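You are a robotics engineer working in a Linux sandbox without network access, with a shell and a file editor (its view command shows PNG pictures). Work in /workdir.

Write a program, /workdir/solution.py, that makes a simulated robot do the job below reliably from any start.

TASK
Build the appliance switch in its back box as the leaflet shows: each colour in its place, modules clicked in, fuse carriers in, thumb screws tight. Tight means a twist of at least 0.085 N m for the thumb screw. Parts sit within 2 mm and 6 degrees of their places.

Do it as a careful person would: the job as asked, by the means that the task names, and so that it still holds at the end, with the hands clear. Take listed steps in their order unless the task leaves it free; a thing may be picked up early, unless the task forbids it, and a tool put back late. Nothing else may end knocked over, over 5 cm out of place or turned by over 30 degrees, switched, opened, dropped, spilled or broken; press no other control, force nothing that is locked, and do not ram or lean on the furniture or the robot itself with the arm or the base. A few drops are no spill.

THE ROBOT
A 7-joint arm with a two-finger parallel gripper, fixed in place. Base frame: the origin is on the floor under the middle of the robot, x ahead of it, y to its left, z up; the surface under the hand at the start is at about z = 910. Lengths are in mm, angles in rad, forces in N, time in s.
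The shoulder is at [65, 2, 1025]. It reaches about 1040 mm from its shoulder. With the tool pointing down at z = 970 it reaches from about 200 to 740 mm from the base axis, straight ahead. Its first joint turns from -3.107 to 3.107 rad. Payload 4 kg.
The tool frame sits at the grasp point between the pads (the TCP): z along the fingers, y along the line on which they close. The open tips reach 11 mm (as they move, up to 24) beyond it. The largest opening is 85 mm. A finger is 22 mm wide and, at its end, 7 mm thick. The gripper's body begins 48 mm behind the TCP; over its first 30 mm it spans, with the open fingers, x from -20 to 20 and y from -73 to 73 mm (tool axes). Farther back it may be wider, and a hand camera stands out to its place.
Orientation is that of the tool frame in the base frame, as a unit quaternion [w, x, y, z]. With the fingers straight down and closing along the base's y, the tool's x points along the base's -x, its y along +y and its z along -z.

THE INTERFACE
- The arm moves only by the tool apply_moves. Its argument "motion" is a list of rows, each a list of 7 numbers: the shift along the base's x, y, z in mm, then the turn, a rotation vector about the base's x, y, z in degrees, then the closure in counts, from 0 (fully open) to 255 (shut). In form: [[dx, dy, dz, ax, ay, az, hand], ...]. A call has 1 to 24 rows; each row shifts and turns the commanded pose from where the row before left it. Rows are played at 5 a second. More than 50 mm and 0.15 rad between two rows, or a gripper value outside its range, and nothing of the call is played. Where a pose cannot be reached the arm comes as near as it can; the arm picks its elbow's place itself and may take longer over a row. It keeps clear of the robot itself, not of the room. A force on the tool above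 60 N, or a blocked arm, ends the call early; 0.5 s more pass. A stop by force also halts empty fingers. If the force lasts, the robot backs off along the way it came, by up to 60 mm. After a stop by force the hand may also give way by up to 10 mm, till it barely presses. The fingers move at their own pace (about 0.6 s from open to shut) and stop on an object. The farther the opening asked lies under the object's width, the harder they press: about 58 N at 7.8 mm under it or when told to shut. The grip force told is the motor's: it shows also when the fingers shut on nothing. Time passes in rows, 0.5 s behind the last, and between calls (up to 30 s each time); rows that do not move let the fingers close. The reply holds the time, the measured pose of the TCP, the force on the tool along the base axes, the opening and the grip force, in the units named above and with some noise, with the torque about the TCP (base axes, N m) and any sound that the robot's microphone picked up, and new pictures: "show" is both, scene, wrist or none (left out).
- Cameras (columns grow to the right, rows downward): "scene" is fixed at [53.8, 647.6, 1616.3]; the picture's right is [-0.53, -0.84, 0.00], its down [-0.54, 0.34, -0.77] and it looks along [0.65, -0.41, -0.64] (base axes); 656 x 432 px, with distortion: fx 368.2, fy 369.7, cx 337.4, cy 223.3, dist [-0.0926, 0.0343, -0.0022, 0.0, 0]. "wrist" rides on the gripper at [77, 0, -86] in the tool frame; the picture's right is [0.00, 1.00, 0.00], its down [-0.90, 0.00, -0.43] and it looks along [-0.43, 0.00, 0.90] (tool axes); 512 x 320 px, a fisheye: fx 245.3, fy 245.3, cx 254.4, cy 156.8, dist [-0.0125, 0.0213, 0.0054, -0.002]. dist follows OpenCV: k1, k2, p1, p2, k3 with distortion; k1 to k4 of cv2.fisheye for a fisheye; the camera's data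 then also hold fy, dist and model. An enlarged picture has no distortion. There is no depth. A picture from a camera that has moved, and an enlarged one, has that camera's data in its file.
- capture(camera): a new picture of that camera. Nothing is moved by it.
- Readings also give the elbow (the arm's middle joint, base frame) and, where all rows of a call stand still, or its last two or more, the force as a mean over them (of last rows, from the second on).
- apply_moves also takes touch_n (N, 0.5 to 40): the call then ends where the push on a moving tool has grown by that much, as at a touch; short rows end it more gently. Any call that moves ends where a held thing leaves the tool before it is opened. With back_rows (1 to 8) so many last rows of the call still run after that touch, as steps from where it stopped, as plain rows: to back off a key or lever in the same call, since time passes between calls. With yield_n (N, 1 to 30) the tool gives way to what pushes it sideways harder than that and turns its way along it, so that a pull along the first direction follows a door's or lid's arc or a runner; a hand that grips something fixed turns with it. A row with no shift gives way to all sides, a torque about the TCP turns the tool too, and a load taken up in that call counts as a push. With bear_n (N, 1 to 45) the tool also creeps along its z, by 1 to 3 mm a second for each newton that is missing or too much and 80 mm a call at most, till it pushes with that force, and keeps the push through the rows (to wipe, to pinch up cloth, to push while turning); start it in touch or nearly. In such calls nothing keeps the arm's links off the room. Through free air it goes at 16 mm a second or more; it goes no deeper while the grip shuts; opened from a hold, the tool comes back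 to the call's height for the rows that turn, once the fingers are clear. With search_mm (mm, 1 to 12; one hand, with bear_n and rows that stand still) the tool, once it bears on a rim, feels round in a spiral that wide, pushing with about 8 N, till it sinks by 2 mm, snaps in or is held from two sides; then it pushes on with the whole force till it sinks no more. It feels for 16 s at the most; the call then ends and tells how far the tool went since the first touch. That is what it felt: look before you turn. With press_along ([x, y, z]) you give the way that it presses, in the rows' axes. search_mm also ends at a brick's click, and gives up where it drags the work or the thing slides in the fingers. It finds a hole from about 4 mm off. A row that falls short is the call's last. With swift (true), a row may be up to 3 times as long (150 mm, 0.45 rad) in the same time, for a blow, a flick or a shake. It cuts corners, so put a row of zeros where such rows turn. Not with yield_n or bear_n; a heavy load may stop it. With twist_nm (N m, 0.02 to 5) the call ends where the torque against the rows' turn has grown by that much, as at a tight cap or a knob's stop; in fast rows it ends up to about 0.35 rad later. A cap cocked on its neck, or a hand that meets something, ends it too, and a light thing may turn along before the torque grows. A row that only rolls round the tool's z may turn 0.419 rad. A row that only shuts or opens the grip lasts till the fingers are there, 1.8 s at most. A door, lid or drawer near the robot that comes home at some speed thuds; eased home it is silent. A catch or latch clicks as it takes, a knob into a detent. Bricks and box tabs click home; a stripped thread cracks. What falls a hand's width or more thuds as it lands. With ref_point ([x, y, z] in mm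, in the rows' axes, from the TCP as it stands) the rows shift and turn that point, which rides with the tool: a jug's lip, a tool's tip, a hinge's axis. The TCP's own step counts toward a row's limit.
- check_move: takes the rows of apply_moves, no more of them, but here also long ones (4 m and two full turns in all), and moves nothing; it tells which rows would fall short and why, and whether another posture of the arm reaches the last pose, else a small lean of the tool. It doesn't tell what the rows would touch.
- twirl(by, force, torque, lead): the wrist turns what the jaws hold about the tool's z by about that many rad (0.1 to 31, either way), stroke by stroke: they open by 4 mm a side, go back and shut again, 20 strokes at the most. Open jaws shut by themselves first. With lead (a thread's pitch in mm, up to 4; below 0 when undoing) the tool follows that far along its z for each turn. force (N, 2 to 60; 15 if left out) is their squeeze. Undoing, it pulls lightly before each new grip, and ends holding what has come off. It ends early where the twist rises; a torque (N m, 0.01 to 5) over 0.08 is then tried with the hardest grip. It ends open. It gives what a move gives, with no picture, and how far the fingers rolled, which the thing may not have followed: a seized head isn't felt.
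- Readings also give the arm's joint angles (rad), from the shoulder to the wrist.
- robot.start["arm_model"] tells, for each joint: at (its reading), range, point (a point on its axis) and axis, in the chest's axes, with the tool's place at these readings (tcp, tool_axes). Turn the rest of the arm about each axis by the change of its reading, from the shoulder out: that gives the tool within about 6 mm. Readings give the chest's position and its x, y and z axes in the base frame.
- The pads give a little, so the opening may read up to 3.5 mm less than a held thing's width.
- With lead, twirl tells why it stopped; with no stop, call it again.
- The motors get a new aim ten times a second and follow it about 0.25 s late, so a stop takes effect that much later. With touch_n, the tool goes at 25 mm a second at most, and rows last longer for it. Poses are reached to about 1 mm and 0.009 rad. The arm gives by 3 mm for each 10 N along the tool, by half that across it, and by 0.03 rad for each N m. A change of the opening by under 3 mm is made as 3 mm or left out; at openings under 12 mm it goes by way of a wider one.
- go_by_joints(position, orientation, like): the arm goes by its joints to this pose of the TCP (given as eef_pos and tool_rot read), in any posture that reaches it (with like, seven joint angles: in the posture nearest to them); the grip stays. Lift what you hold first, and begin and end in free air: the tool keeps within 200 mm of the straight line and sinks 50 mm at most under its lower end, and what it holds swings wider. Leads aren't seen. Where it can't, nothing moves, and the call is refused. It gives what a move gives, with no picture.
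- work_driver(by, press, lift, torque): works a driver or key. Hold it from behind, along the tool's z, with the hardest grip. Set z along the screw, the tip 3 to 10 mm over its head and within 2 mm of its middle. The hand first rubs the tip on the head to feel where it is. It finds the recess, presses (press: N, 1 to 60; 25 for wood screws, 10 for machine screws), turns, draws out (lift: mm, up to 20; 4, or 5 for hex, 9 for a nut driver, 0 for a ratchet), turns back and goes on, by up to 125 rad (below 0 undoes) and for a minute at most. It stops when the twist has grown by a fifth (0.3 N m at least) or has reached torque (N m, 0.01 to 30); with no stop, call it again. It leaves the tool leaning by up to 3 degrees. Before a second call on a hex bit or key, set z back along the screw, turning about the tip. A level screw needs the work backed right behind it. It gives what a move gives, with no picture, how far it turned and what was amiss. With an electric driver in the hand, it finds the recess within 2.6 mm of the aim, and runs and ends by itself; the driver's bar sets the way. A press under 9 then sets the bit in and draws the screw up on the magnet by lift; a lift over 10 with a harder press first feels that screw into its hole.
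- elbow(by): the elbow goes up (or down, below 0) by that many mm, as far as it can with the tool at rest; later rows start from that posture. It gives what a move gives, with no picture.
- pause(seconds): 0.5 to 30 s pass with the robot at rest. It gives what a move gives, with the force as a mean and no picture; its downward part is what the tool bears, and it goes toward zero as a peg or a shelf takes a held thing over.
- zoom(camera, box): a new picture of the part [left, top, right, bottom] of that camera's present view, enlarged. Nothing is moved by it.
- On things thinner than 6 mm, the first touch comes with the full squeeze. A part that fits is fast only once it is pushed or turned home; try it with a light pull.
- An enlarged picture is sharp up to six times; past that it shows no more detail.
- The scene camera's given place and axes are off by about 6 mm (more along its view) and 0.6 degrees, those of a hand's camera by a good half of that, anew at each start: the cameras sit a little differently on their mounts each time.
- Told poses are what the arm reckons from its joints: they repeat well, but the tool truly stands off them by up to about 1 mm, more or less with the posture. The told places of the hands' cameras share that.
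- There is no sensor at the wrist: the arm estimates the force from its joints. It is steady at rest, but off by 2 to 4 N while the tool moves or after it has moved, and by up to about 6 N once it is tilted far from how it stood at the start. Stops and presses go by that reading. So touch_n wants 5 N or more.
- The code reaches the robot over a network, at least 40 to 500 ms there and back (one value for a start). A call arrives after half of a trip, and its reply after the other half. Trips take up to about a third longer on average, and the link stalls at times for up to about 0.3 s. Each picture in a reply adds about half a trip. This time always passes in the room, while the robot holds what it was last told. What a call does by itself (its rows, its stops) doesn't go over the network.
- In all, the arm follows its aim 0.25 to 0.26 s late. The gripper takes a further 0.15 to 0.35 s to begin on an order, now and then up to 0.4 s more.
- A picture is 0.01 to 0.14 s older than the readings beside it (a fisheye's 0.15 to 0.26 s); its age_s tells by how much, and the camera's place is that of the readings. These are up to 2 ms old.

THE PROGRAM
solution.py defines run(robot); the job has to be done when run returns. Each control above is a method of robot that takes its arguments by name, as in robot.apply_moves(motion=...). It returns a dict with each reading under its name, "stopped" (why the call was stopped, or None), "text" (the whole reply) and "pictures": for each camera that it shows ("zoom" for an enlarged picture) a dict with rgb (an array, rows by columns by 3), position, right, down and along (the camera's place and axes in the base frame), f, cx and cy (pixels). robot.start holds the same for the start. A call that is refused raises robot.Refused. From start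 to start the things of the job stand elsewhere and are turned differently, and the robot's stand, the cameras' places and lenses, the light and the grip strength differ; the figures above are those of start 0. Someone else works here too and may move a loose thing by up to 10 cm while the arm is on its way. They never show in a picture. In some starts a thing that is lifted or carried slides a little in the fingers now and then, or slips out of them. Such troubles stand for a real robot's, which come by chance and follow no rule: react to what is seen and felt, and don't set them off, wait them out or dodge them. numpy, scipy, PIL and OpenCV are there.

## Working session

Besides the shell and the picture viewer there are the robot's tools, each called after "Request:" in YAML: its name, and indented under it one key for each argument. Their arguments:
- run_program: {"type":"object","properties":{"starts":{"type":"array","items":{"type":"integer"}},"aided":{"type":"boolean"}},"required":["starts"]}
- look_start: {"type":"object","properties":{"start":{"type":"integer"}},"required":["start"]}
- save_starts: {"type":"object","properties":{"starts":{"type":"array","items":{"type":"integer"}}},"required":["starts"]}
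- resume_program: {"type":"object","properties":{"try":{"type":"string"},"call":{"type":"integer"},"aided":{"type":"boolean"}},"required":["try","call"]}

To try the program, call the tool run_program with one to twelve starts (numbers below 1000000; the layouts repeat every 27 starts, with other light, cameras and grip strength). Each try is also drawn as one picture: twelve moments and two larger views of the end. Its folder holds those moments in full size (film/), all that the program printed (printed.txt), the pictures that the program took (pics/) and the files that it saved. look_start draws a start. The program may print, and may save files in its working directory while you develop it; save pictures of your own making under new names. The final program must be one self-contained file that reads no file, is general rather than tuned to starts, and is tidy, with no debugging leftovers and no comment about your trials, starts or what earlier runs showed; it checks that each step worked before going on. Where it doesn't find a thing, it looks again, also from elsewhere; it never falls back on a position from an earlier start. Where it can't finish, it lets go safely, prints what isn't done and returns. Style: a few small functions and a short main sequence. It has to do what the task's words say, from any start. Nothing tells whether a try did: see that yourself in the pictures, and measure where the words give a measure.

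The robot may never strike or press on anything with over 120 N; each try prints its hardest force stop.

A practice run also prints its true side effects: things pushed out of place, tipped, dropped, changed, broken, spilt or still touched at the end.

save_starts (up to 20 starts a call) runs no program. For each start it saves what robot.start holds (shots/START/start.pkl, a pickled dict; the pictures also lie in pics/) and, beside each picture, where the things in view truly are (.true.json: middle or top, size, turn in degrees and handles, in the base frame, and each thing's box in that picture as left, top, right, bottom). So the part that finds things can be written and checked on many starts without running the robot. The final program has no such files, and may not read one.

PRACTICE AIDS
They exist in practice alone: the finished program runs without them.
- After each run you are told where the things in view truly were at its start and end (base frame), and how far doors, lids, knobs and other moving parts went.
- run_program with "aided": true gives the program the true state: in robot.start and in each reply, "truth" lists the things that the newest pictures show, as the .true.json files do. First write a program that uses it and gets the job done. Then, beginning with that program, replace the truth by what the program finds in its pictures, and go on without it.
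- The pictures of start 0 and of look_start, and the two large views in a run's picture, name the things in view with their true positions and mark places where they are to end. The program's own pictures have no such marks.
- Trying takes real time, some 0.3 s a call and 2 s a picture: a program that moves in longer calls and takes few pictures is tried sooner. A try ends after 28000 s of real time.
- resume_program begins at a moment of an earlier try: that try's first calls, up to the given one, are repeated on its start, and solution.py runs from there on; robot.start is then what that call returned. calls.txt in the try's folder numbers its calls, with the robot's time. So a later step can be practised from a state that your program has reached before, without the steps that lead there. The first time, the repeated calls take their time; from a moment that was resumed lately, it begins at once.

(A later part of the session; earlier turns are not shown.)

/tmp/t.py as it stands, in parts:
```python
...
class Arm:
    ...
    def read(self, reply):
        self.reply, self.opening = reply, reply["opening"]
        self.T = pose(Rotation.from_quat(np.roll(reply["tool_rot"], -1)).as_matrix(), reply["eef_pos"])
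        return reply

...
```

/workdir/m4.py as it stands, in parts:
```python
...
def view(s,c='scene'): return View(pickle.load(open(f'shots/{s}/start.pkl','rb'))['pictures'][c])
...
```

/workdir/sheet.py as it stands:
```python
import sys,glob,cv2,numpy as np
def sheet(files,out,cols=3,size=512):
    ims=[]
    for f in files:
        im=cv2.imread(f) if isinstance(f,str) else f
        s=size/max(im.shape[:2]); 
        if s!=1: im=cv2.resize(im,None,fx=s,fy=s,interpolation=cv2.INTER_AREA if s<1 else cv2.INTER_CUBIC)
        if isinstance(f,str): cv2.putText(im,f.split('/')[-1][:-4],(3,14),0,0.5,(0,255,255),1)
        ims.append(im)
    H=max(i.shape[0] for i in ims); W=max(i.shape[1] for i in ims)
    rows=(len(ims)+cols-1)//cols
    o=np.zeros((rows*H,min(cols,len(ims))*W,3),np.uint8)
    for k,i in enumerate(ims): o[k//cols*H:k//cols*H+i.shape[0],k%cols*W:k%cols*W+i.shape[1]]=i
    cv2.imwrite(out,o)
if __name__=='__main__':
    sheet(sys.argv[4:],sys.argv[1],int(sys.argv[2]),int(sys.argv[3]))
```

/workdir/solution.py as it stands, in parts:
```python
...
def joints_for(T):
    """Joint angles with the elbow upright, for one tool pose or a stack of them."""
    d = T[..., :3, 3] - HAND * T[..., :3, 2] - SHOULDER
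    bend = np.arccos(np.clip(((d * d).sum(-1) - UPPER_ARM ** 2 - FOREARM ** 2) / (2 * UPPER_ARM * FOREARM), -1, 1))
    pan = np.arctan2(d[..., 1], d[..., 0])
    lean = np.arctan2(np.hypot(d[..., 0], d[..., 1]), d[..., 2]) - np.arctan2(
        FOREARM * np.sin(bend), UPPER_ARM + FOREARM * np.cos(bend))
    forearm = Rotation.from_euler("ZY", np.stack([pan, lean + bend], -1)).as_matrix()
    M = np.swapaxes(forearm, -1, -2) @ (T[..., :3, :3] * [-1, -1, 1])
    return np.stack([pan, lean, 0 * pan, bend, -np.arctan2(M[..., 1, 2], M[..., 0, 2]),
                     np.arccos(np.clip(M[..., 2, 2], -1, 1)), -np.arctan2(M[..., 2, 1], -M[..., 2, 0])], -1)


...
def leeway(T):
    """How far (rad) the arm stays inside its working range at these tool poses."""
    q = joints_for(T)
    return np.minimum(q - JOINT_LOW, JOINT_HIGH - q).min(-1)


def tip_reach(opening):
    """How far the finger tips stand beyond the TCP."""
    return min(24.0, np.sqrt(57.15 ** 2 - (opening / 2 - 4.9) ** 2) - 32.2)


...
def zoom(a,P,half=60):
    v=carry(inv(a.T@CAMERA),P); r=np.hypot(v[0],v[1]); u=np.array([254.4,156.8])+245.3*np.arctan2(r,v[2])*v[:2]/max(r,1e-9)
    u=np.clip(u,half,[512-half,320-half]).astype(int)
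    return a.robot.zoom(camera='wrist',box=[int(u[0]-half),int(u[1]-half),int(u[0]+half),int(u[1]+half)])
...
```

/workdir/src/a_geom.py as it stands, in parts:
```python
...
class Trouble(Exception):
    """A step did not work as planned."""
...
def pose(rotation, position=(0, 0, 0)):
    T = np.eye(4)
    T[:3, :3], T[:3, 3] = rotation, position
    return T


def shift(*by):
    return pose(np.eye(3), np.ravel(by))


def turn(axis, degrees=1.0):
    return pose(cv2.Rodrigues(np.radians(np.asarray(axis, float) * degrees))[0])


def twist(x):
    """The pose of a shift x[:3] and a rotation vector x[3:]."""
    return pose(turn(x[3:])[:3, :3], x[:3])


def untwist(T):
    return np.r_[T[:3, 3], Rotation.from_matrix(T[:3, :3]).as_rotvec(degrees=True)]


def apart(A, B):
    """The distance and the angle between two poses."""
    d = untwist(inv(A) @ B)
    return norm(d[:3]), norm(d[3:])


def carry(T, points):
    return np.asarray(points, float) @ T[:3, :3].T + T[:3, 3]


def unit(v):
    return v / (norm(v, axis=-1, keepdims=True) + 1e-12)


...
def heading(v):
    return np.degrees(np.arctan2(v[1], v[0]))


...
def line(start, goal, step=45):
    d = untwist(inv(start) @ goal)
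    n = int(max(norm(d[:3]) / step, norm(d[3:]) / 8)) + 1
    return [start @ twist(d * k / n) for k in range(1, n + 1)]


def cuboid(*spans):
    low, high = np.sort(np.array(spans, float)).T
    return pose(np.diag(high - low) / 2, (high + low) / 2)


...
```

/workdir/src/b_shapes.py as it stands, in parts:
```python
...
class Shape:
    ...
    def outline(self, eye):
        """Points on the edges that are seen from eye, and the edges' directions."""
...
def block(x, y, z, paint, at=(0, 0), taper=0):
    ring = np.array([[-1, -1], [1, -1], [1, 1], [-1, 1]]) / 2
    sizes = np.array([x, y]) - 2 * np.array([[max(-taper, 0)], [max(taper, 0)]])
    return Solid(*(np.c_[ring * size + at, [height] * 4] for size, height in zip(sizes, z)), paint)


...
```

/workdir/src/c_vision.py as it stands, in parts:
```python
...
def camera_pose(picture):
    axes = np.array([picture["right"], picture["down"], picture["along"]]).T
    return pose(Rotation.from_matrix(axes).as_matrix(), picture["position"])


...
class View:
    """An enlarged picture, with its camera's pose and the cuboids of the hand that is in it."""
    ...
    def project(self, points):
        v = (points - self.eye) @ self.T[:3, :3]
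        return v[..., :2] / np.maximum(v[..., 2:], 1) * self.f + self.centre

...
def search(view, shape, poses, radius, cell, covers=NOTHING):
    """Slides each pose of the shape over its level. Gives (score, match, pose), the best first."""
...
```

View /workdir/start0/pics/000_scene.png

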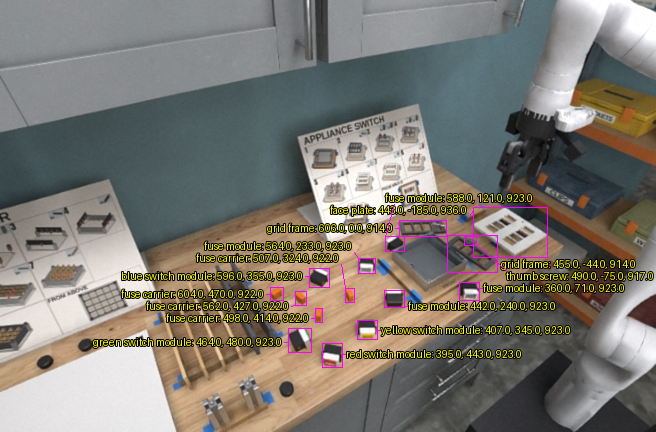

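```bash
cd /workdir; ls shots/0 shots/0/pics; python3 - <<'E'
import pickle,json
d=pickle.load(open('shots/0/start.pkl','rb'))
print(d.keys()); print({k:(v.shape if hasattr(v,'shape') else v) for k,v in d['pictures']['wrist'].items()})
print({k:(v.shape if hasattr(v,'shape') else v) for k,v in d['pictures']['scene'].items()})
import glob
for f in glob.glob('shots/0/pics/*scene*.true.json'):
    j=json.load(open(f))
    for t in (j if isinstance(j,list) else j['things']): print(t)
print(d['arm_model'])
E
cat vis.py; ls runs/006_start1/pics
```

```text
shots/0:
pics
start.pkl

shots/0/pics:
000_scene.json
000_scene.png
000_scene.true.json
000_wrist.json
000_wrist.png
000_wrist.true.json
dict_keys(['stopped', 'text', 't', 'eef_pos', 'tool_rot', 'wrist_force', 'moment', 'opening', 'grip_force', 'joint angles', 'elbow', 'chest position', 'chest axes', 'pictures', 'arm_model'])
{'position': (3,), 'right': (3,), 'down': (3,), 'along': (3,), 'f': 245.3, 'cx': 254.4, 'cy': 156.8, 'fy': 245.3, 'dist': (4,), 'model': 'fisheye', 'age_s': 0.234, 'rgb': (320, 512, 3)}
{'position': (3,), 'right': (3,), 'down': (3,), 'along': (3,), 'f': 368.2, 'cx': 337.4, 'cy': 223.3, 'fy': 369.7, 'dist': (5,), 'model': 'radial', 'age_s': 0.107, 'rgb': (432, 656, 3)}
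{'name': 'grid frame', 'centre': [455.0, -44.0, 914.0], 'size': [131.0, 53.0, 8.0], 'yaw': 7.0, 'tilt': 0, 'foot_top_z': [910.0, 918.0], 'box': [447, 235, 497, 272]}
{'name': 'grid frame', 'centre': [606.0, 0.0, 914.0], 'size': [131.0, 53.0, 8.0], 'yaw': -119.0, 'tilt': 0, 'foot_top_z': [910.0, 918.0], 'box': [399, 220, 446, 236]}
{'name': 'fuse carrier', 'centre': [507.0, 324.0, 922.0], 'size': [12.0, 24.0, 24.0], 'yaw': -101.0, 'tilt': 0, 'foot_top_z': [910.0, 934.0], 'box': [345, 288, 354, 302]}
{'name': 'fuse carrier', 'centre': [562.0, 427.0, 922.0], 'size': [12.0, 24.0, 24.0], 'yaw': -71.0, 'tilt': 0, 'foot_top_z': [910.0, 934.0], 'box': [295, 291, 306, 305]}
{'name': 'fuse carrier', 'centre': [498.0, 414.0, 922.0], 'size': [12.0, 24.0, 24.0], 'yaw': 50.0, 'tilt': 0, 'foot_top_z': [910.0, 934.0], 'box': [315, 308, 322, 322]}
{'name': 'fuse carrier', 'centre': [604.0, 470.0, 922.0], 'size': [12.0, 24.0, 24.0], 'yaw': 12.0, 'tilt': 0, 'foot_top_z': [910.0, 934.0], 'box': [270, 287, 283, 300]}
{'name': 'face plate', 'centre': [443.0, -185.0, 936.0], 'size': [146.0, 146.0, 8.0], 'yaw': -90.0, 'tilt': 0, 'foot_top_z': [932.0, 940.0], 'box': [473, 207, 547, 257]}
{'name': 'red switch module', 'centre': [395.0, 443.0, 923.0], 'size': [26.0, 42.0, 40.0], 'yaw': -43.0, 'tilt': 84, 'foot_top_z': [908.0, 938.0], 'box': [322, 343, 342, 367]}
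{'name': 'fuse module', 'centre': [360.0, 71.0, 923.0], 'size': [26.0, 42.0, 36.0], 'yaw': -37.0, 'tilt': 84, 'foot_top_z': [908.0, 937.0], 'box': [459, 282, 479, 300]}
{'name': 'blue switch module', 'centre': [596.0, 355.0, 923.0], 'size': [26.0, 42.0, 40.0], 'yaw': 116.0, 'tilt': 84, 'foot_top_z': [908.0, 938.0], 'box': [309, 268, 329, 287]}
{'name': 'fuse module', 'centre': [564.0, 233.0, 923.0], 'size': [26.0, 42.0, 36.0], 'yaw': -36.0, 'tilt': 84, 'foot_top_z': [908.0, 937.0], 'box': [358, 258, 375, 273]}
{'name': 'green switch module', 'centre': [464.0, 480.0, 923.0], 'size': [26.0, 42.0, 40.0], 'yaw': 85.0, 'tilt': 84, 'foot_top_z': [908.0, 938.0], 'box': [288, 328, 311, 352]}
{'name': 'fuse module', 'centre': [588.0, 121.0, 923.0], 'size': [26.0, 42.0, 36.0], 'yaw': -173.0, 'tilt': 86, 'foot_top_z': [908.0, 937.0], 'box': [385, 236, 404, 251]}
{'name': 'yellow switch module', 'centre': [407.0, 345.0, 923.0], 'size': [26.0, 42.0, 40.0], 'yaw': -31.0, 'tilt': 84, 'foot_top_z': [908.0, 938.0], 'box': [357, 320, 377, 339]}
{'name': 'fuse module', 'centre': [442.0, 240.0, 923.0], 'size': [26.0, 42.0, 36.0], 'yaw': 148.0, 'tilt': 84, 'foot_top_z': [908.0, 937.0], 'box': [384, 290, 404, 307]}
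{'name': 'thumb screw', 'centre': [490.0, -75.0, 917.0], 'size': [14.0, 14.0, 35.0], 'yaw': -83.0, 'tilt': 89, 'foot_top_z': [907.0, 927.0], 'box': [464, 236, 476, 245]}
{'at': [1.9045, -0.39078, 1.28701, 1.31074, 0.4002, 1.91724, 2.644], 'range': [[-3.05433, 3.05433], [-2.19911, 2.19911], [-3.05433, 3.05433], [0.03491, 2.53073], [-3.05433, 3.05433], [-2.04204, 2.04204], [-3.05433, 3.05433]], 'point': [[60.0, 0.0, -128.4], [65.1, 1.8, 0.0], [97.3, -71.9, 194.5], [120.1, -142.8, 391.4], [288.8, -44.7, 464.7], [376.3, 2.9, 500.8], [376.5, 3.0, 333.4]], 'axis': [[0.0, 0.0, 1.0], [-0.9448, -0.3276, 0.0], [-0.1248, 0.3598, -0.9246], [-0.5553, 0.747, 0.3656], [-0.8267, -0.4477, -0.3407], [-0.476, 0.8795, -0.0007], [-0.0014, 0.0001, 1.0]], 'slides': [False, False, False, False, False, False, False], 'tcp': [376.7, 3.0, 191.3], 'tool_axes': [[-1.0, 0.0015, -0.0014], [0.0015, 1.0, -0.0001], [0.0014, -0.0001, -1.0]]}
import numpy as np, cv2
from scipy.spatial.transform import Rotation as Ro

def pose(R=np.eye(3), p=(0, 0, 0)):
    T = np.eye(4); T[:3, :3] = R; T[:3, 3] = p
    return T
def twist(x): return pose(cv2.Rodrigues(np.radians(np.array(x[3:6],float)))[0], x[:3])
def carry(T, P): return np.asarray(P) @ T[:3, :3].T + T[:3, 3]
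inv=np.linalg.inv

class View:
    def __init__(s, pic, fix=np.eye(4)):
        s.rgb = pic['rgb']; s.f = np.array([pic['f'], pic.get('fy', pic['f'])]); s.c = np.array([pic['cx'], pic['cy']])
        s.model = pic.get('model'); s.dist = pic.get('dist')
        s.told = pose(Ro.from_matrix(np.array([pic['right'], pic['down'], pic['along']]).T).as_matrix(), pic['position'])
        s.set(fix); s.img=cv2.GaussianBlur(s.rgb.astype(np.float32),(0,0),0.8)
    def set(s, fix): s.T = s.told @ fix; s.eye=s.T[:3,3]
    def project(s, P):
        v = (np.asarray(P) - s.T[:3, 3]) @ s.T[:3, :3]
        if s.model == 'fisheye':
            r = np.maximum(np.hypot(v[..., 0], v[..., 1]), 1e-9); th = np.arctan2(r, v[..., 2]); t2 = th * th; k = s.dist
            xy = v[..., :2] * (th * (1 + t2 * (k[0] + t2 * (k[1] + t2 * (k[2] + t2 * k[3])))) / r)[..., None]
        else:
            xy = v[..., :2] / np.maximum(v[..., 2:], 1e-3)
            if s.model=='radial':
                k=s.dist; r2=(xy**2).sum(-1,keepdims=True); x,y=xy[...,:1],xy[...,1:]
                xy=xy*(1+k[0]*r2+k[1]*r2*r2)+np.concatenate([2*k[2]*x*y+k[3]*(r2+2*x*x),k[2]*(r2+2*y*y)+2*k[3]*x*y],-1)
        return xy * s.f + s.c
    def ray(s,u):
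        u=np.asarray(u,float); xy=(u-s.c)/s.f
        if s.model=='fisheye': xy=cv2.fisheye.undistortPoints(xy.reshape(-1,1,2),np.eye(3),np.array(s.dist)).reshape(xy.shape)
        if s.model=='radial': xy=cv2.undistortPoints(xy.reshape(-1,1,2),np.eye(3),np.array(s.dist,float)).reshape(xy.shape)
        d=np.concatenate([xy,np.ones(xy.shape[:-1]+(1,))],-1)@s.T[:3,:3].T
        return d/np.linalg.norm(d,axis=-1,keepdims=True)
    def hit(s,u,z):
        d=s.ray(u); return s.eye+d*((z-s.eye[2])/d[...,2:])

class Solid:
    """Convex prism or frustum between two rings of corners."""
    def __init__(s, low, high, colour):
        n = len(low); s.V = np.vstack([low, high]); s.colour = colour
        s.faces = [[i, (i + 1) % n, (i + 1) % n + n, i + n] for i in range(n)] + [list(range(n))[::-1], list(range(n, 2 * n))]
        N = np.array([np.cross(s.V[f[1]] - s.V[f[0]], s.V[f[2]] - s.V[f[0]]) for f in s.faces])
        s.N = N / np.linalg.norm(N, axis=1)[:, None]; s.D = np.array([a @ s.V[f[0]] for a, f in zip(s.N, s.faces)])
        s.edges = np.array([e for i in range(n) for j in [(i + 1) % n] for e in ((i, j, i, n), (i + n, j + n, i, n + 1), (j, j + n, i, j))])
    def blocks(s, P, eye, grow=-0.02):
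        a = P @ s.N.T - s.D - grow; b = (eye - P) @ s.N.T
        t = -a / np.where(np.abs(b) < 1e-9, 1e-9, b)
        return np.maximum(np.where(b < 0, t, 0).max(1), 0) < np.where(b >= 0, t, 1).min(1)

def block(x, y, z0, z1, colour, at=(0, 0), taper=0.):
    ring = np.array([[-1, -1], [1, -1], [1, 1], [-1, 1]]) / 2
    return Solid(np.c_[ring * [x, y] + at, [z0] * 4], np.c_[ring * [x - 2 * taper, y - 2 * taper] + at, [z1] * 4], colour)
def rod(d, z0, z1, colour, n=16):
    a = np.arange(n) * 2 * np.pi / n; ring = np.c_[np.cos(a), np.sin(a)] * d / 2
    return Solid(np.c_[ring, [z0] * n], np.c_[ring, [z1] * n], colour)

def outline(solids, eye, gap):
    """Visible edge points of a model; index=(solid,a,b,t)."""
    P, D, I = [], [], []
    for k,s in enumerate(solids):
        front = s.N @ eye > s.D
        for a, b, f, g in s.edges:
            if front[f] != front[g] or (front[f] and s.N[f] @ s.N[g] < 0.8):
                d = s.V[b] - s.V[a]; L = np.linalg.norm(d); n = max(1, int(L / gap)); t = (np.arange(n) + .5) / n
                P.append(s.V[a] + t[:, None] * d); D.append(np.tile(d / L, (n, 1))); I+=[(k,a,b,x) for x in t]
    P, D, I = np.vstack(P), np.vstack(D), np.array(I)
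    ok = ~np.any([s.blocks(P, eye) for s in solids], 0)
    return P[ok], D[ok], I[ok]

def find_edges(view, P, D, reach):
    u = view.project(P); t = view.project(P + D * .1) - u; t /= np.linalg.norm(t, axis=1)[:, None] + 1e-9
    n = np.c_[-t[:, 1], t[:, 0]]; k = np.arange(-reach - 2, reach + 3)
    g = (u[:, None, None] + k[None, :, None, None] * n[:, None, None] + np.array([-3, -1.5, 0, 1.5, 3])[None, None, :, None] * t[:, None, None]).astype(np.float32)
    prof = cv2.remap(view.img, g.reshape(len(u), -1, 2), None, cv2.INTER_LINEAR, borderMode=cv2.BORDER_REPLICATE).reshape(len(u), len(k), 5, 3).mean(2)
    G = np.linalg.norm(prof[:, 2:] - prof[:, :-2], axis=2) / 2
    a, b, c = G[:, :-2], G[:, 1:-1], G[:, 2:]
    score = np.where((b >= a) & (b > c), np.minimum(b, 8), 0) * np.exp(-(k[2:-2] / reach) ** 2)
    j = score.argmax(1); i = np.arange(len(u)); a, b, c = a[i, j], b[i, j], c[i, j]
    off = k[2:-2][j] + np.clip((a - c) / (2 * (a - 2 * b + c) - 1e-6), -.5, .5)
    h, w = view.rgb.shape[:2]
    w_ = np.clip((b - 1.5) / 4, 0, 1) * (score[i, j] > 0) * ((u > 3) & (u < [w - 4, h - 4])).all(1)
    return u + off[:, None] * n, n, w_

def draw(view,solids,T,scale=1,im=None,col=(0,255,0)):
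    if im is None: im=cv2.resize(view.rgb[:,:,::-1].copy(),None,fx=scale,fy=scale,interpolation=cv2.INTER_CUBIC)
    P,D,I=outline(solids,carry(inv(T),view.eye),1.0)
    for u in (view.project(carry(T,P))+.5)*scale-.5:
        if np.abs(u).max()<4000: cv2.circle(im,(int(u[0]*16),int(u[1]*16)),8,col,-1,cv2.LINE_AA,4)
    return im

def loadpic(f):
    import json
    d=json.load(open(f+'.json')); d['rgb']=cv2.imread(f+'.png')[:,:,::-1].copy(); return d
000_scene.json
000_scene.png
000_wrist.json
000_wrist.png
003_wrist.json
003_wrist.png
004_zoom.json
004_zoom.png
008_wrist.json
008_wrist.png
009_zoom.json
009_zoom.png
012_zoom.json
012_zoom.png
016_zoom.json
016_zoom.png
019_wrist.json
019_wrist.png
021_zoom.json
021_zoom.png
024_zoom.json
024_zoom.png
028_zoom.json
028_zoom.png
031_zoom.json
031_zoom.png
```

```bash
cd /workdir; python3 sheet.py v/a.png 4 400 runs/006_start1/pics/0{04,09,12,16,21,24,28,31}_zoom.png runs/006_start8/pics/*zoom.png; python3 - <<'E'
import pickle,numpy as np
np.set_printoptions(precision=2,suppress=True)
for d in pickle.load(open('/workdir/runs/006_start1/log.pkl','rb')):
    p=d['pic']; print(d['name'],p['rgb'].shape,round(p['f']),p['position'],p['along'],len(d['truth']))
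E
```

```text
s0 (320, 512, 3) 245 [ 531.6  101.6 1216.1] [ 0.43  0.   -0.9 ] 16
z0 (512, 512, 3) 375 [ 531.6  101.6 1216.1] [ 0.43  0.   -0.9 ] 16
s1 (320, 512, 3) 245 [ 531.2  154.5 1215.6] [ 0.43  0.   -0.9 ] 16
z1 (512, 512, 3) 375 [ 531.2  154.5 1215.6] [ 0.43  0.   -0.9 ] 16
box (512, 512, 3) 412 [ 502.1  101.2 1114.9] [ 0.43 -0.   -0.9 ] 16
box (512, 512, 3) 410 [ 529.7   40.9 1115.5] [ 0.27  0.34 -0.9 ] 16
s2 (320, 512, 3) 245 [ 531.9 -138.3 1214.3] [ 0.43 -0.   -0.9 ] 16
z2 (512, 512, 3) 375 [ 531.9 -138.3 1214.3] [ 0.43 -0.   -0.9 ] 16
plate (512, 512, 3) 409 [ 467.5 -183.6 1106.5] [ 0.43 -0.   -0.9 ] 16
plate (512, 512, 3) 410 [ 472.2 -212.1 1105.5] [ 0.4   0.17 -0.9 ] 16
plate (512, 512, 3) 410 [ 518.3 -110.9 1105.2] [ 0.14 -0.41 -0.9 ] 16
```

View /workdir/v/a.png

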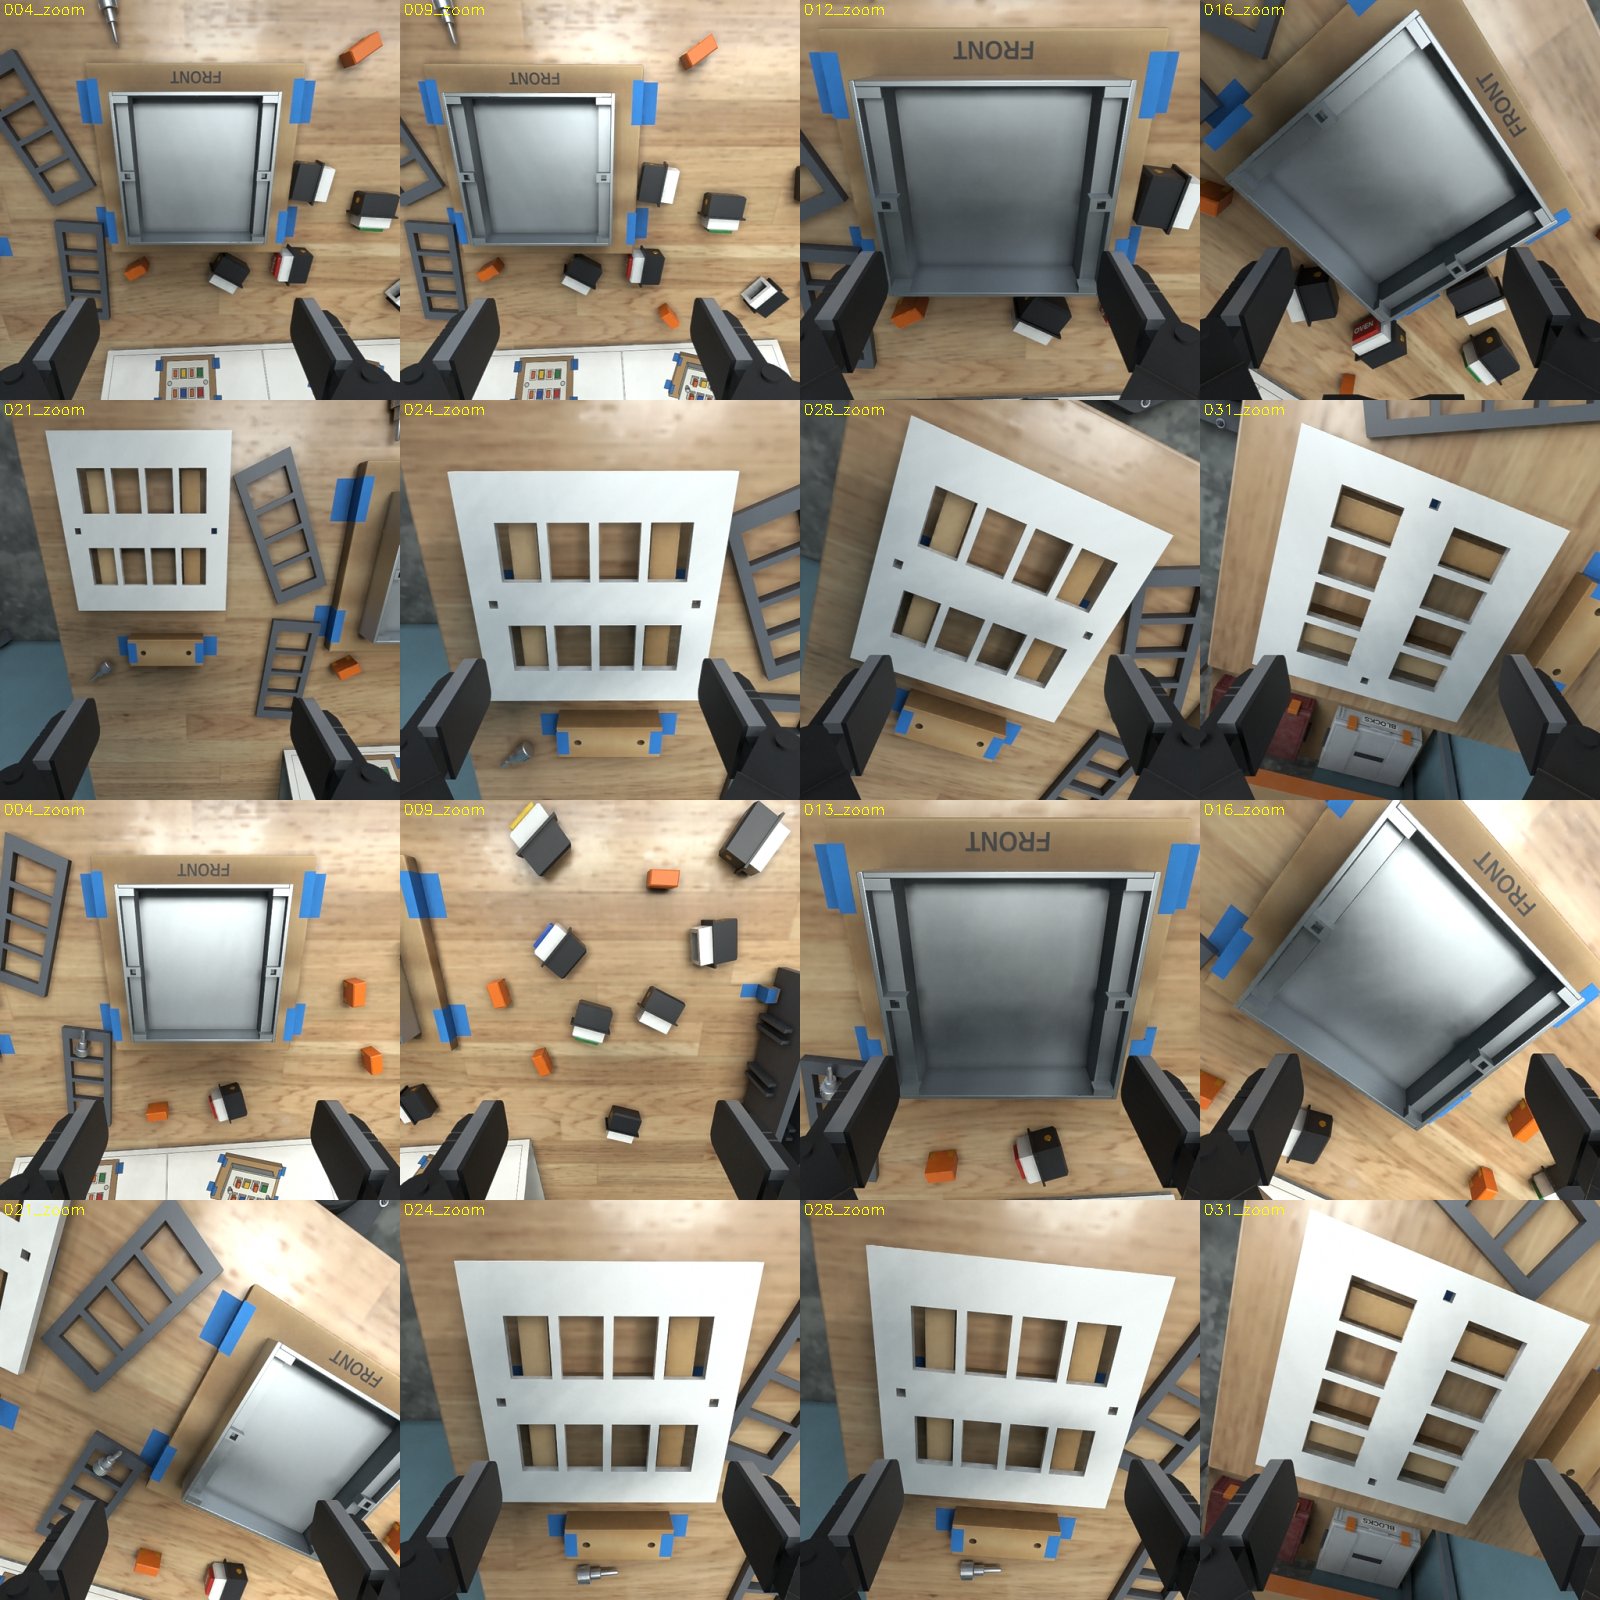

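```bash
cd /workdir; cat > dev.py <<'E'
import pickle,sys,json,glob,time,os
sys.path.insert(0,'/workdir')
def _load():
    for f in sorted(glob.glob('/workdir/src/[a-y]_*.py')):
        exec(compile(open(f).read(),f,'exec'),globals())
_load()
from sheet import sheet
np.set_printoptions(precision=2,suppress=True,linewidth=200)
def start(s): return pickle.load(open(f'/workdir/shots/{s}/start.pkl','rb'))
def truth(s):
    out=[]
    for f in sorted(glob.glob(f'/workdir/shots/{s}/pics/*.true.json')):
        j=json.load(open(f))
        for t in (j if isinstance(j,list) else j['things']):
            if not any(t['name']==o['name'] and t['centre']==o['centre'] for o in out): out.append(t)
    return out
def true_bench(s):
    p=[t for t in truth(s) if t['name']=='face plate'][0]
    return shift(*p['centre'][:2],910)@turn(Z,p['yaw'])@shift(-285.5,35.5,0)
def tpose(t):
    n=t['name']; c=np.array(t['centre']); R=turn(Z,t['yaw'])
    if 'module' in n: sh=FUSE if 'fuse' in n else SWITCH; R=R@turn(Y,-t['tilt'])
    elif 'screw' in n: sh=SCREW; R=R@turn(X,t['tilt'])
    else: sh={'grid frame':FRAME,'fuse carrier':CARRIER,'face plate':PLATE}[n]
    return sh,shift(c)@R@shift(-sh.middle)
def loadpic(f):
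    f=f[:-4] if f.endswith('.png') else f
    d=json.load(open(f+'.json')); d['rgb']=cv2.imread(f+'.png')[:,:,::-1].copy(); return d
def pinhole(p):
    p=dict(p); K=np.array([[p['f'],0,p['cx']],[0,p['fy'],p['cy']],[0,0,1]]); K2=K.copy(); K2[1,1]=p['f']
    if p['model']=='radial': p['rgb']=cv2.undistort(p['rgb'],K,np.array(p['dist'],float),None,K2)
    else:
        K2[0,0]=K2[1,1]=p['f']=200; p['rgb']=cv2.fisheye.undistortImage(p['rgb'],K,np.array(p['dist'],float),None,K2)
    return p
def bgr(view): return np.clip((view.tones**2-.02)*255,0,255).astype(np.uint8)[:,:,::-1].copy()
def draw(im,view,shape,T,col=(0,255,0)):
    s=im.shape[1]/view.size[0]
    for u in (view.project(carry(T,shape.outline(carry(inv(T),view.eye))[0]))+.5)*s-.5:
        if abs(u).max()<4000: cv2.circle(im,(int(u[0]*16),int(u[1]*16)),6,col,-1,cv2.LINE_AA,4)
    return im
def wire(im,view,cuboids,col=(0,255,255)):
    s=im.shape[1]/view.size[0]; C=np.array(list(product((-1,1),repeat=3)))
    for B in cuboids:
        P=carry(B,C)
        for i in range(8):
            for j in range(i):
                if abs(C[i]-C[j]).sum()==2:
                    Q=P[i]+(P[j]-P[i])*np.linspace(0,1,20)[:,None]; Q=Q[(Q-view.eye)@view.T[:3,2]>15]
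                    if len(Q)>1: cv2.line(im,*[tuple((view.project(q)*s).clip(-3e4,3e4).astype(int).tolist()) for q in (Q[0],Q[-1])],col,1,cv2.LINE_AA)
    return im
E
python3 - <<'E'
from dev import *
for s in range(14):
    d=start(s); B=true_bench(s)
    print(s,np.array(d['joint angles']),'tcp',carry(inv(B),d['eef_pos']).round(),'sh',carry(inv(B),[60,0,1025]).round(),'yaw',round(heading(B[:,0])),'cam',carry(inv(B),d['pictures']['scene']['position']).round(), np.array(d['tool_rot']))
E
```

```text
0 [ 1.9  -0.39  1.29  1.31  0.4   1.92  2.64] tcp [  98. -102.  306.] sh [ 100. -418.  115.] yaw -90 cam [-547. -425.  706.] [0. 0. 1. 0.]
1 [ 2.09 -0.38  1.29  1.43  0.37  1.8   2.42] tcp [  18. -211.  273.] sh [ 100. -518.  115.] yaw -90 cam [ 598. -180.  705.] [0. 0. 1. 0.]
2 [-2.2  -0.56 -1.18  1.51 -0.53  1.83 -2.21] tcp [ 202. -156.  235.] sh [ 150. -468.  115.] yaw -90 cam [-498. -474.  547.] [ 0.  0.  1. -0.]
3 [-2.25 -0.55 -1.19  1.51 -0.53  1.82 -2.17] tcp [-163. -168.  235.] sh [   8. -436.  115.] yaw -135 cam [367. -86. 546.] [ 0. -0.  1.  0.]
4 [-0.11  0.22  0.42  1.31 -0.09  1.64 -2.63] tcp [314. -99. 235.] sh [ 150. -468.  115.] yaw -90 cam [-347. -306.  705.] [-0.  0.  1.  0.]
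5 [-0.18  0.01  0.11  1.54 -0.    1.6  -2.85] tcp [  90. -213.  235.] sh [   0. -518.  115.] yaw -90 cam [-498. -175.  706.] [0. 0. 1. 0.]
6 [-0.46  0.24  0.36  1.28 -0.08  1.64 -2.34] tcp [ 222. -207.  236.] sh [ -50. -518.  115.] yaw -90 cam [ 598. -175.  546.] [ 0. -0.  1. -0.]
7 [ 0.28  0.17  0.65  1.38 -0.1   1.62 -2.79] tcp [338.  55. 235.] sh [ 250. -318.  115.] yaw -90 cam [-397. -327.  705.] [0. 0. 1. 0.]
8 [ 0.4   0.04 -0.2   1.43  0.01  1.68  2.55] tcp [-180. -249.  260.] sh [   0. -518.  115.] yaw -90 cam [ 646. -355.  548.] [0. 0. 1. 0.]
9 [-0.89  0.05  0.01  1.49 -0.    1.6  -2.25] tcp [ 262. -307.  235.] sh [   0. -518.  115.] yaw -90 cam [-645. -528.  706.] [0. 0. 1. 0.]
10 [ 0.54  0.07 -0.18  1.23  0.01  1.85  2.42] tcp [  18. -108.  311.] sh [  -7. -436.  115.] yaw -45 cam [ 564. -778.  707.] [0. 0. 1. 0.]
11 [ 2.06 -0.45  1.25  1.56  0.43  1.72  2.37] tcp [ -69. -209.  235.] sh [   0. -518.  115.] yaw -90 cam [-645. -179.  706.] [ 0.  0.  1. -0.]
12 [ 1.96 -0.62  1.12  1.56  0.58  1.83  2.39] tcp [ 109. -152.  236.] sh [ 100. -468.  115.] yaw -90 cam [ 596. -129.  706.] [0. 0. 1. 0.]
13 [-0.96  0.06  0.04  1.48 -0.    1.6  -2.14] tcp [ 286. -334.  235.] sh [   0. -518.  115.] yaw -90 cam [ 497. -177.  546.] [0. 0. 1. 0.]
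```

```bash
cd /workdir
cat > src/d_arm.py <<'E'
# ---------------------------------------------------------------- the arm

SHOULDER, UPPER_ARM, FOREARM, HAND = np.array([60, 0, 1025.]), 420.7, 314.3, 309.5
JOINT_LOW = np.array([-2.4, -0.65, -1, 0.3, -2.0, 0.35, -2.8])
JOINT_HIGH = np.array([2.4, 1.45, 1, 2.42, 2.0, 1.98, 2.8])
SQUEEZE = 9


def joints_for(T):
    """Joint angles with the elbow upright, for one tool pose or a stack of them."""
    d = T[..., :3, 3] - HAND * T[..., :3, 2] - SHOULDER
    bend = np.arccos(np.clip(((d * d).sum(-1) - UPPER_ARM ** 2 - FOREARM ** 2) / (2 * UPPER_ARM * FOREARM), -1, 1))
    pan = np.arctan2(d[..., 1], d[..., 0])
    lean = np.arctan2(np.hypot(d[..., 0], d[..., 1]), d[..., 2]) - np.arctan2(
        FOREARM * np.sin(bend), UPPER_ARM + FOREARM * np.cos(bend))
    forearm = Rotation.from_euler("ZY", np.stack([pan, lean + bend], -1)).as_matrix()
    M = np.swapaxes(forearm, -1, -2) @ (T[..., :3, :3] * [-1, -1, 1])
    return np.stack([pan, lean, 0 * pan, bend, -np.arctan2(M[..., 1, 2], M[..., 0, 2]),
                     np.arccos(np.clip(M[..., 2, 2], -1, 1)), -np.arctan2(M[..., 2, 1], -M[..., 2, 0])], -1)


def elbow_for(q):
    return shift(SHOULDER) @ turn(Z, np.degrees(q[0])) @ turn(Y, np.degrees(q[1])) @ shift(UPPER_ARM * Z) @ turn(
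        Y, np.degrees(q[3]))


def pose_for(q):
    roll, bend, spin = np.degrees(q[4:])
    return elbow_for(q) @ shift(FOREARM * Z) @ turn(Z, -roll) @ turn(Y, bend) @ turn(Z, 180 - spin) @ shift(HAND * Z)


def home(T):
    """The pose drawn in toward the robot from T, with the camera on the far side."""
    return pose_for([np.radians(heading(T[:3, 3] - SHOULDER)), -0.25, 0, 1.9, 0, 1.15, 0])


def leeway(T):
    """How far (rad) the arm stays inside its working range at these tool poses."""
    q = joints_for(T)
    return np.minimum(q - JOINT_LOW, JOINT_HIGH - q).min(-1)


def tip_reach(opening):
    """How far the finger tips stand beyond the TCP."""
    return min(24.0, np.sqrt(57.15 ** 2 - (opening / 2 - 4.9) ** 2) - 32.2)


@lru_cache(None)
def fingers(shut, wide):
    """The cuboids that the fingers sweep between two openings."""
    tip = tip_reach(shut)
    return np.array([cuboid((-x, x), (side * shut / 2, side * (wide / 2 + y)), (tip - 60, tip - back))
                     for side in (-1, 1) for x, y, back in ((11, 7, 0), (11, 14, 20), (20, 32, 35))])


PALM = np.array([cuboid((-20, 20), (-73, 73), (-112, -48)), cuboid((-42, 42), (-42, 42), (-150, -70)),
                 cuboid((-50, 50), (-50, 50), (-360, -135)), cuboid((30, 85), (-48, 48), (-187, -133)),
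                 cuboid((20, 97), (-22, 22), (-135, -68))])


def body(T, load):
    """The cuboids of the forearm, the palm and the load (given in the tool frame) at a tool pose."""
    forearm = elbow_for(joints_for(T)) @ cuboid((-52, 52), (-60, 60), (-50, FOREARM + 45))
    return np.vstack([forearm[None], T @ PALM, T @ load])


def glide(start, goal):
    """Rows along a straight line, over which the wrist's joints turn evenly."""
    a, b = joints_for(start), joints_for(goal)
    distance, angle = apart(start, goal)
    n = int(max(distance / 47, angle / 8.2)) + 1
    while True:
        rows = [pose(pose_for(a + (b - a) * t)[:3, :3], start[:3, 3] + (goal - start)[:3, 3] * t)
                for t in np.linspace(0, 1, n + 1)]
        if max(apart(*pair)[1] for pair in zip(rows, rows[1:])) < 8.3:
            return rows[1:]
        n += 1 + n // 10


class Arm:
    """The robot's controls in terms of poses."""

    def __init__(self, robot):
        self.robot = robot
        self.read(robot.start)
        self.asked, self.mount = self.opening, SAME
        self.camera = inv(self.T) @ camera_pose(robot.start["pictures"]["wrist"])
        self.lens = robot.start["pictures"]["wrist"]

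    def read(self, reply):
        self.reply, self.opening = reply, reply["opening"]
        self.T = pose(Rotation.from_quat(np.roll(reply["tool_rot"], -1)).as_matrix(), reply["eef_pos"])
        note(self)  # dev
        return reply["stopped"]

    def play(self, poses, **options):
        """Goes through the poses, one a row. Tells why it stopped early, if it did."""
        rows = [[*(T - last)[:3, 3], *untwist(T @ inv(last))[3:], round(255 - 3 * self.asked)]
                for last, T in zip([self.T] + poses, poses)]
        for i in range(0, len(rows), 24):
            if self.read(self.robot.apply_moves(motion=np.array(rows[i:i + 24]).tolist(), **options)):
                return self.reply["stopped"]

    def move(self, poses):
        if self.play(poses):
            raise Trouble(f"the move was stopped: {self.reply['stopped']}")

    def feel(self, goal, force=6):
        """Goes straight to the goal. Tells whether it touched something on the way."""
        return bool(self.play(line(self.T, goal, 20), touch_n=force))

    def bear(self, force, rows, **options):
        self.play([self.T] * rows, bear_n=force, **options)

    def settle(self, goal):
        """Trims the pose until it lies on the vertical through the goal."""
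        for _ in range(4):
            if norm((goal - self.T)[:2, 3]) > 0.25:
                self.move(line(self.T, self.T @ twist(0.7 * untwist(inv(self.T) @ goal))))

    def grip(self, opening):
        self.asked = min(max(opening, 0), 85)
        self.play([self.T])

    def swing(self, goal):
        """Goes by the joints, to the posture with the elbow upright."""
        self.read(self.robot.go_by_joints(
            position=goal[:3, 3].tolist(), like=joints_for(goal).tolist(),
            orientation=np.roll(Rotation.from_matrix(goal[:3, :3]).as_quat(), 1).tolist()))

    def view(self, point, radius):
        """An enlarged wrist picture that shows a ball around the point."""
        v, size = carry(inv(self.T @ self.camera), point), np.array(self.lens["rgb"].shape[1::-1])
        middle = [self.lens["cx"], self.lens["cy"]] + self.lens["f"] * np.arctan2(norm(v[:2]), v[2]) * unit(v[:2])
        half = np.minimum(max(self.lens["f"] * np.arctan2(radius, norm(v)), 44), size // 2).astype(int)
        middle = np.clip(middle, half, size - half).astype(int)
        picture = self.robot.zoom(camera="wrist", box=np.r_[middle - half, middle + half].tolist())["pictures"]["zoom"]
        return View(picture, self.mount, self.T @ fingers(round(self.opening) - 1, round(self.opening) + 2))
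E
cat > /tmp/t1.py <<'E'
from dev import *
BENCH = Shape(*(block(20, 35, (0, 18), BLUE, (x, y)) for x in (-97, 97) for y in (-60, 60)),
              block(137, 132, (20, 50), METAL), block(146, 146, (22, 30), LIGHT, (285.5, -35.5)))
ims=[]
for s in range(14):
    d=start(s); B=true_bench(s); t=time.time()
    v=View(pinhole(d['pictures']['scene']))
    poses=[shift(520,0,910)@turn(Z,a)@shift(-BENCH.middle*[1,1,0]) for a in range(-150,-29,5)]
    r=search(v,BENCH,poses,450,5)
    print(s,round(time.time()-t,1),[(round(a),round(b,2),untwist(inv(B)@T)[[0,1,5]].round()) for a,b,T in r[:2]], [(round(a),round(b,2)) for a,b,T in r if apart(T,B)[0]>60][:1])
    ims.append(draw(bgr(v),v,BENCH,r[0][2]))
sheet(ims,'v/a.png',4,400)
E
python3 /tmp/t1.py 2>&1 || PYTHONPATH=/workdir python3 /tmp/t1.py
```

```text
0 0.7 [(35422, np.float32(0.51), array([15., 17.,  0.])), (35125, np.float32(0.5), array([-218.,  523.,   -5.]))] [(35125, np.float32(0.5))]
1 0.7 [(34112, np.float32(0.53), array([ 5., -8.,  0.])), (24523, np.float32(0.36), array([-447.,   85.,   50.]))] [(24523, np.float32(0.36))]
2 0.7 [(31929, np.float32(0.44), array([-0.,  2.,  0.])), (30939, np.float32(0.41), array([-402.,  494.,  -15.]))] [(30939, np.float32(0.41))]
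3 0.6 [(39636, np.float32(0.54), array([-799., -224.,   85.])), (39417, np.float32(0.54), array([-774., -226.,   90.]))] [(39636, np.float32(0.54))]
4 0.7 [(35315, np.float32(0.53), array([15.,  2.,  0.])), (24947, np.float32(0.36), array([-232.,  504.,  -20.]))] [(24947, np.float32(0.36))]
5 0.7 [(36256, np.float32(0.57), array([-5.,  7.,  0.])), (25405, np.float32(0.4), array([-6.,  6.,  5.]))] [(17725, np.float32(0.26))]
6 0.6 [(21563, np.float32(0.31), array([-5.,  7.,  0.])), (15872, np.float32(0.22), array([-371., -206.,  -40.]))] [(15872, np.float32(0.22))]
7 0.7 [(35621, np.float32(0.52), array([ 5., 12.,  0.])), (24188, np.float32(0.35), array([-1.,  6.,  5.]))] [(23491, np.float32(0.33))]
8 0.6 [(30121, np.float32(0.42), array([-0.,  2.,  0.])), (22395, np.float32(0.3), array([ -31., -475.,   10.]))] [(22395, np.float32(0.3))]
9 0.7 [(37744, np.float32(0.55), array([10., 17.,  0.])), (29417, np.float32(0.42), array([12., 33., -5.]))] [(19078, np.float32(0.26))]
10 0.6 [(38006, np.float32(0.53), array([-9., -7.,  0.])), (29162, np.float32(0.41), array([-4.,  1., -5.]))] [(26139, np.float32(0.37))]
11 0.7 [(33290, np.float32(0.52), array([20., 17.,  0.])), (24852, np.float32(0.38), array([ 332., -372.,   20.]))] [(24852, np.float32(0.38))]
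12 0.7 [(33021, np.float32(0.51), array([15., -3.,  0.])), (26161, np.float32(0.38), array([-434.,  142.,   55.]))] [(26161, np.float32(0.38))]
13 0.7 [(37356, np.float32(0.57), array([-10.,   2.,   0.])), (33970, np.float32(0.48), array([-496.,  165.,   60.]))] [(33970, np.float32(0.48))]
```

```bash
cd /workdir; python3 - <<'E'
from dev import *
ims=[]
for r in ('009','010','012','013'):
    fs=sorted(glob.glob(f'runs/{r}_start0/film/*'))
    print(r,[f.split('/')[-1] for f in fs][:30])
E
```

```text
009 ['00_120s.png', '01_128s.png', '02_139s.png', '03_147s.png', '04_155s.png', '05_165s.png', '06_165s.png', '07_174s.png', '08_185s.png', '09_195s.png', '10_206s.png', '11_214s.png']
010 ['00_179s.png', '01_189s.png', '02_189s.png', '03_199s.png', '04_199s.png', '05_211s.png', '06_211s.png', '07_223s.png', '08_223s.png', '09_235s.png', '10_235s.png', '11_235s.png']
012 ['00_214s.png', '01_229s.png', '02_229s.png', '03_241s.png', '04_241s.png', '05_305s.png', '06_305s.png', '07_363s.png', '08_363s.png', '09_415s.png', '10_415s.png', '11_415s.png']
013 ['00_233s.png', '01_246s.png', '02_246s.png', '03_305s.png', '04_363s.png', '05_363s.png', '06_415s.png', '07_415s.png', '08_447s.png', '09_472s.png', '10_472s.png', '11_473s.png']
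```

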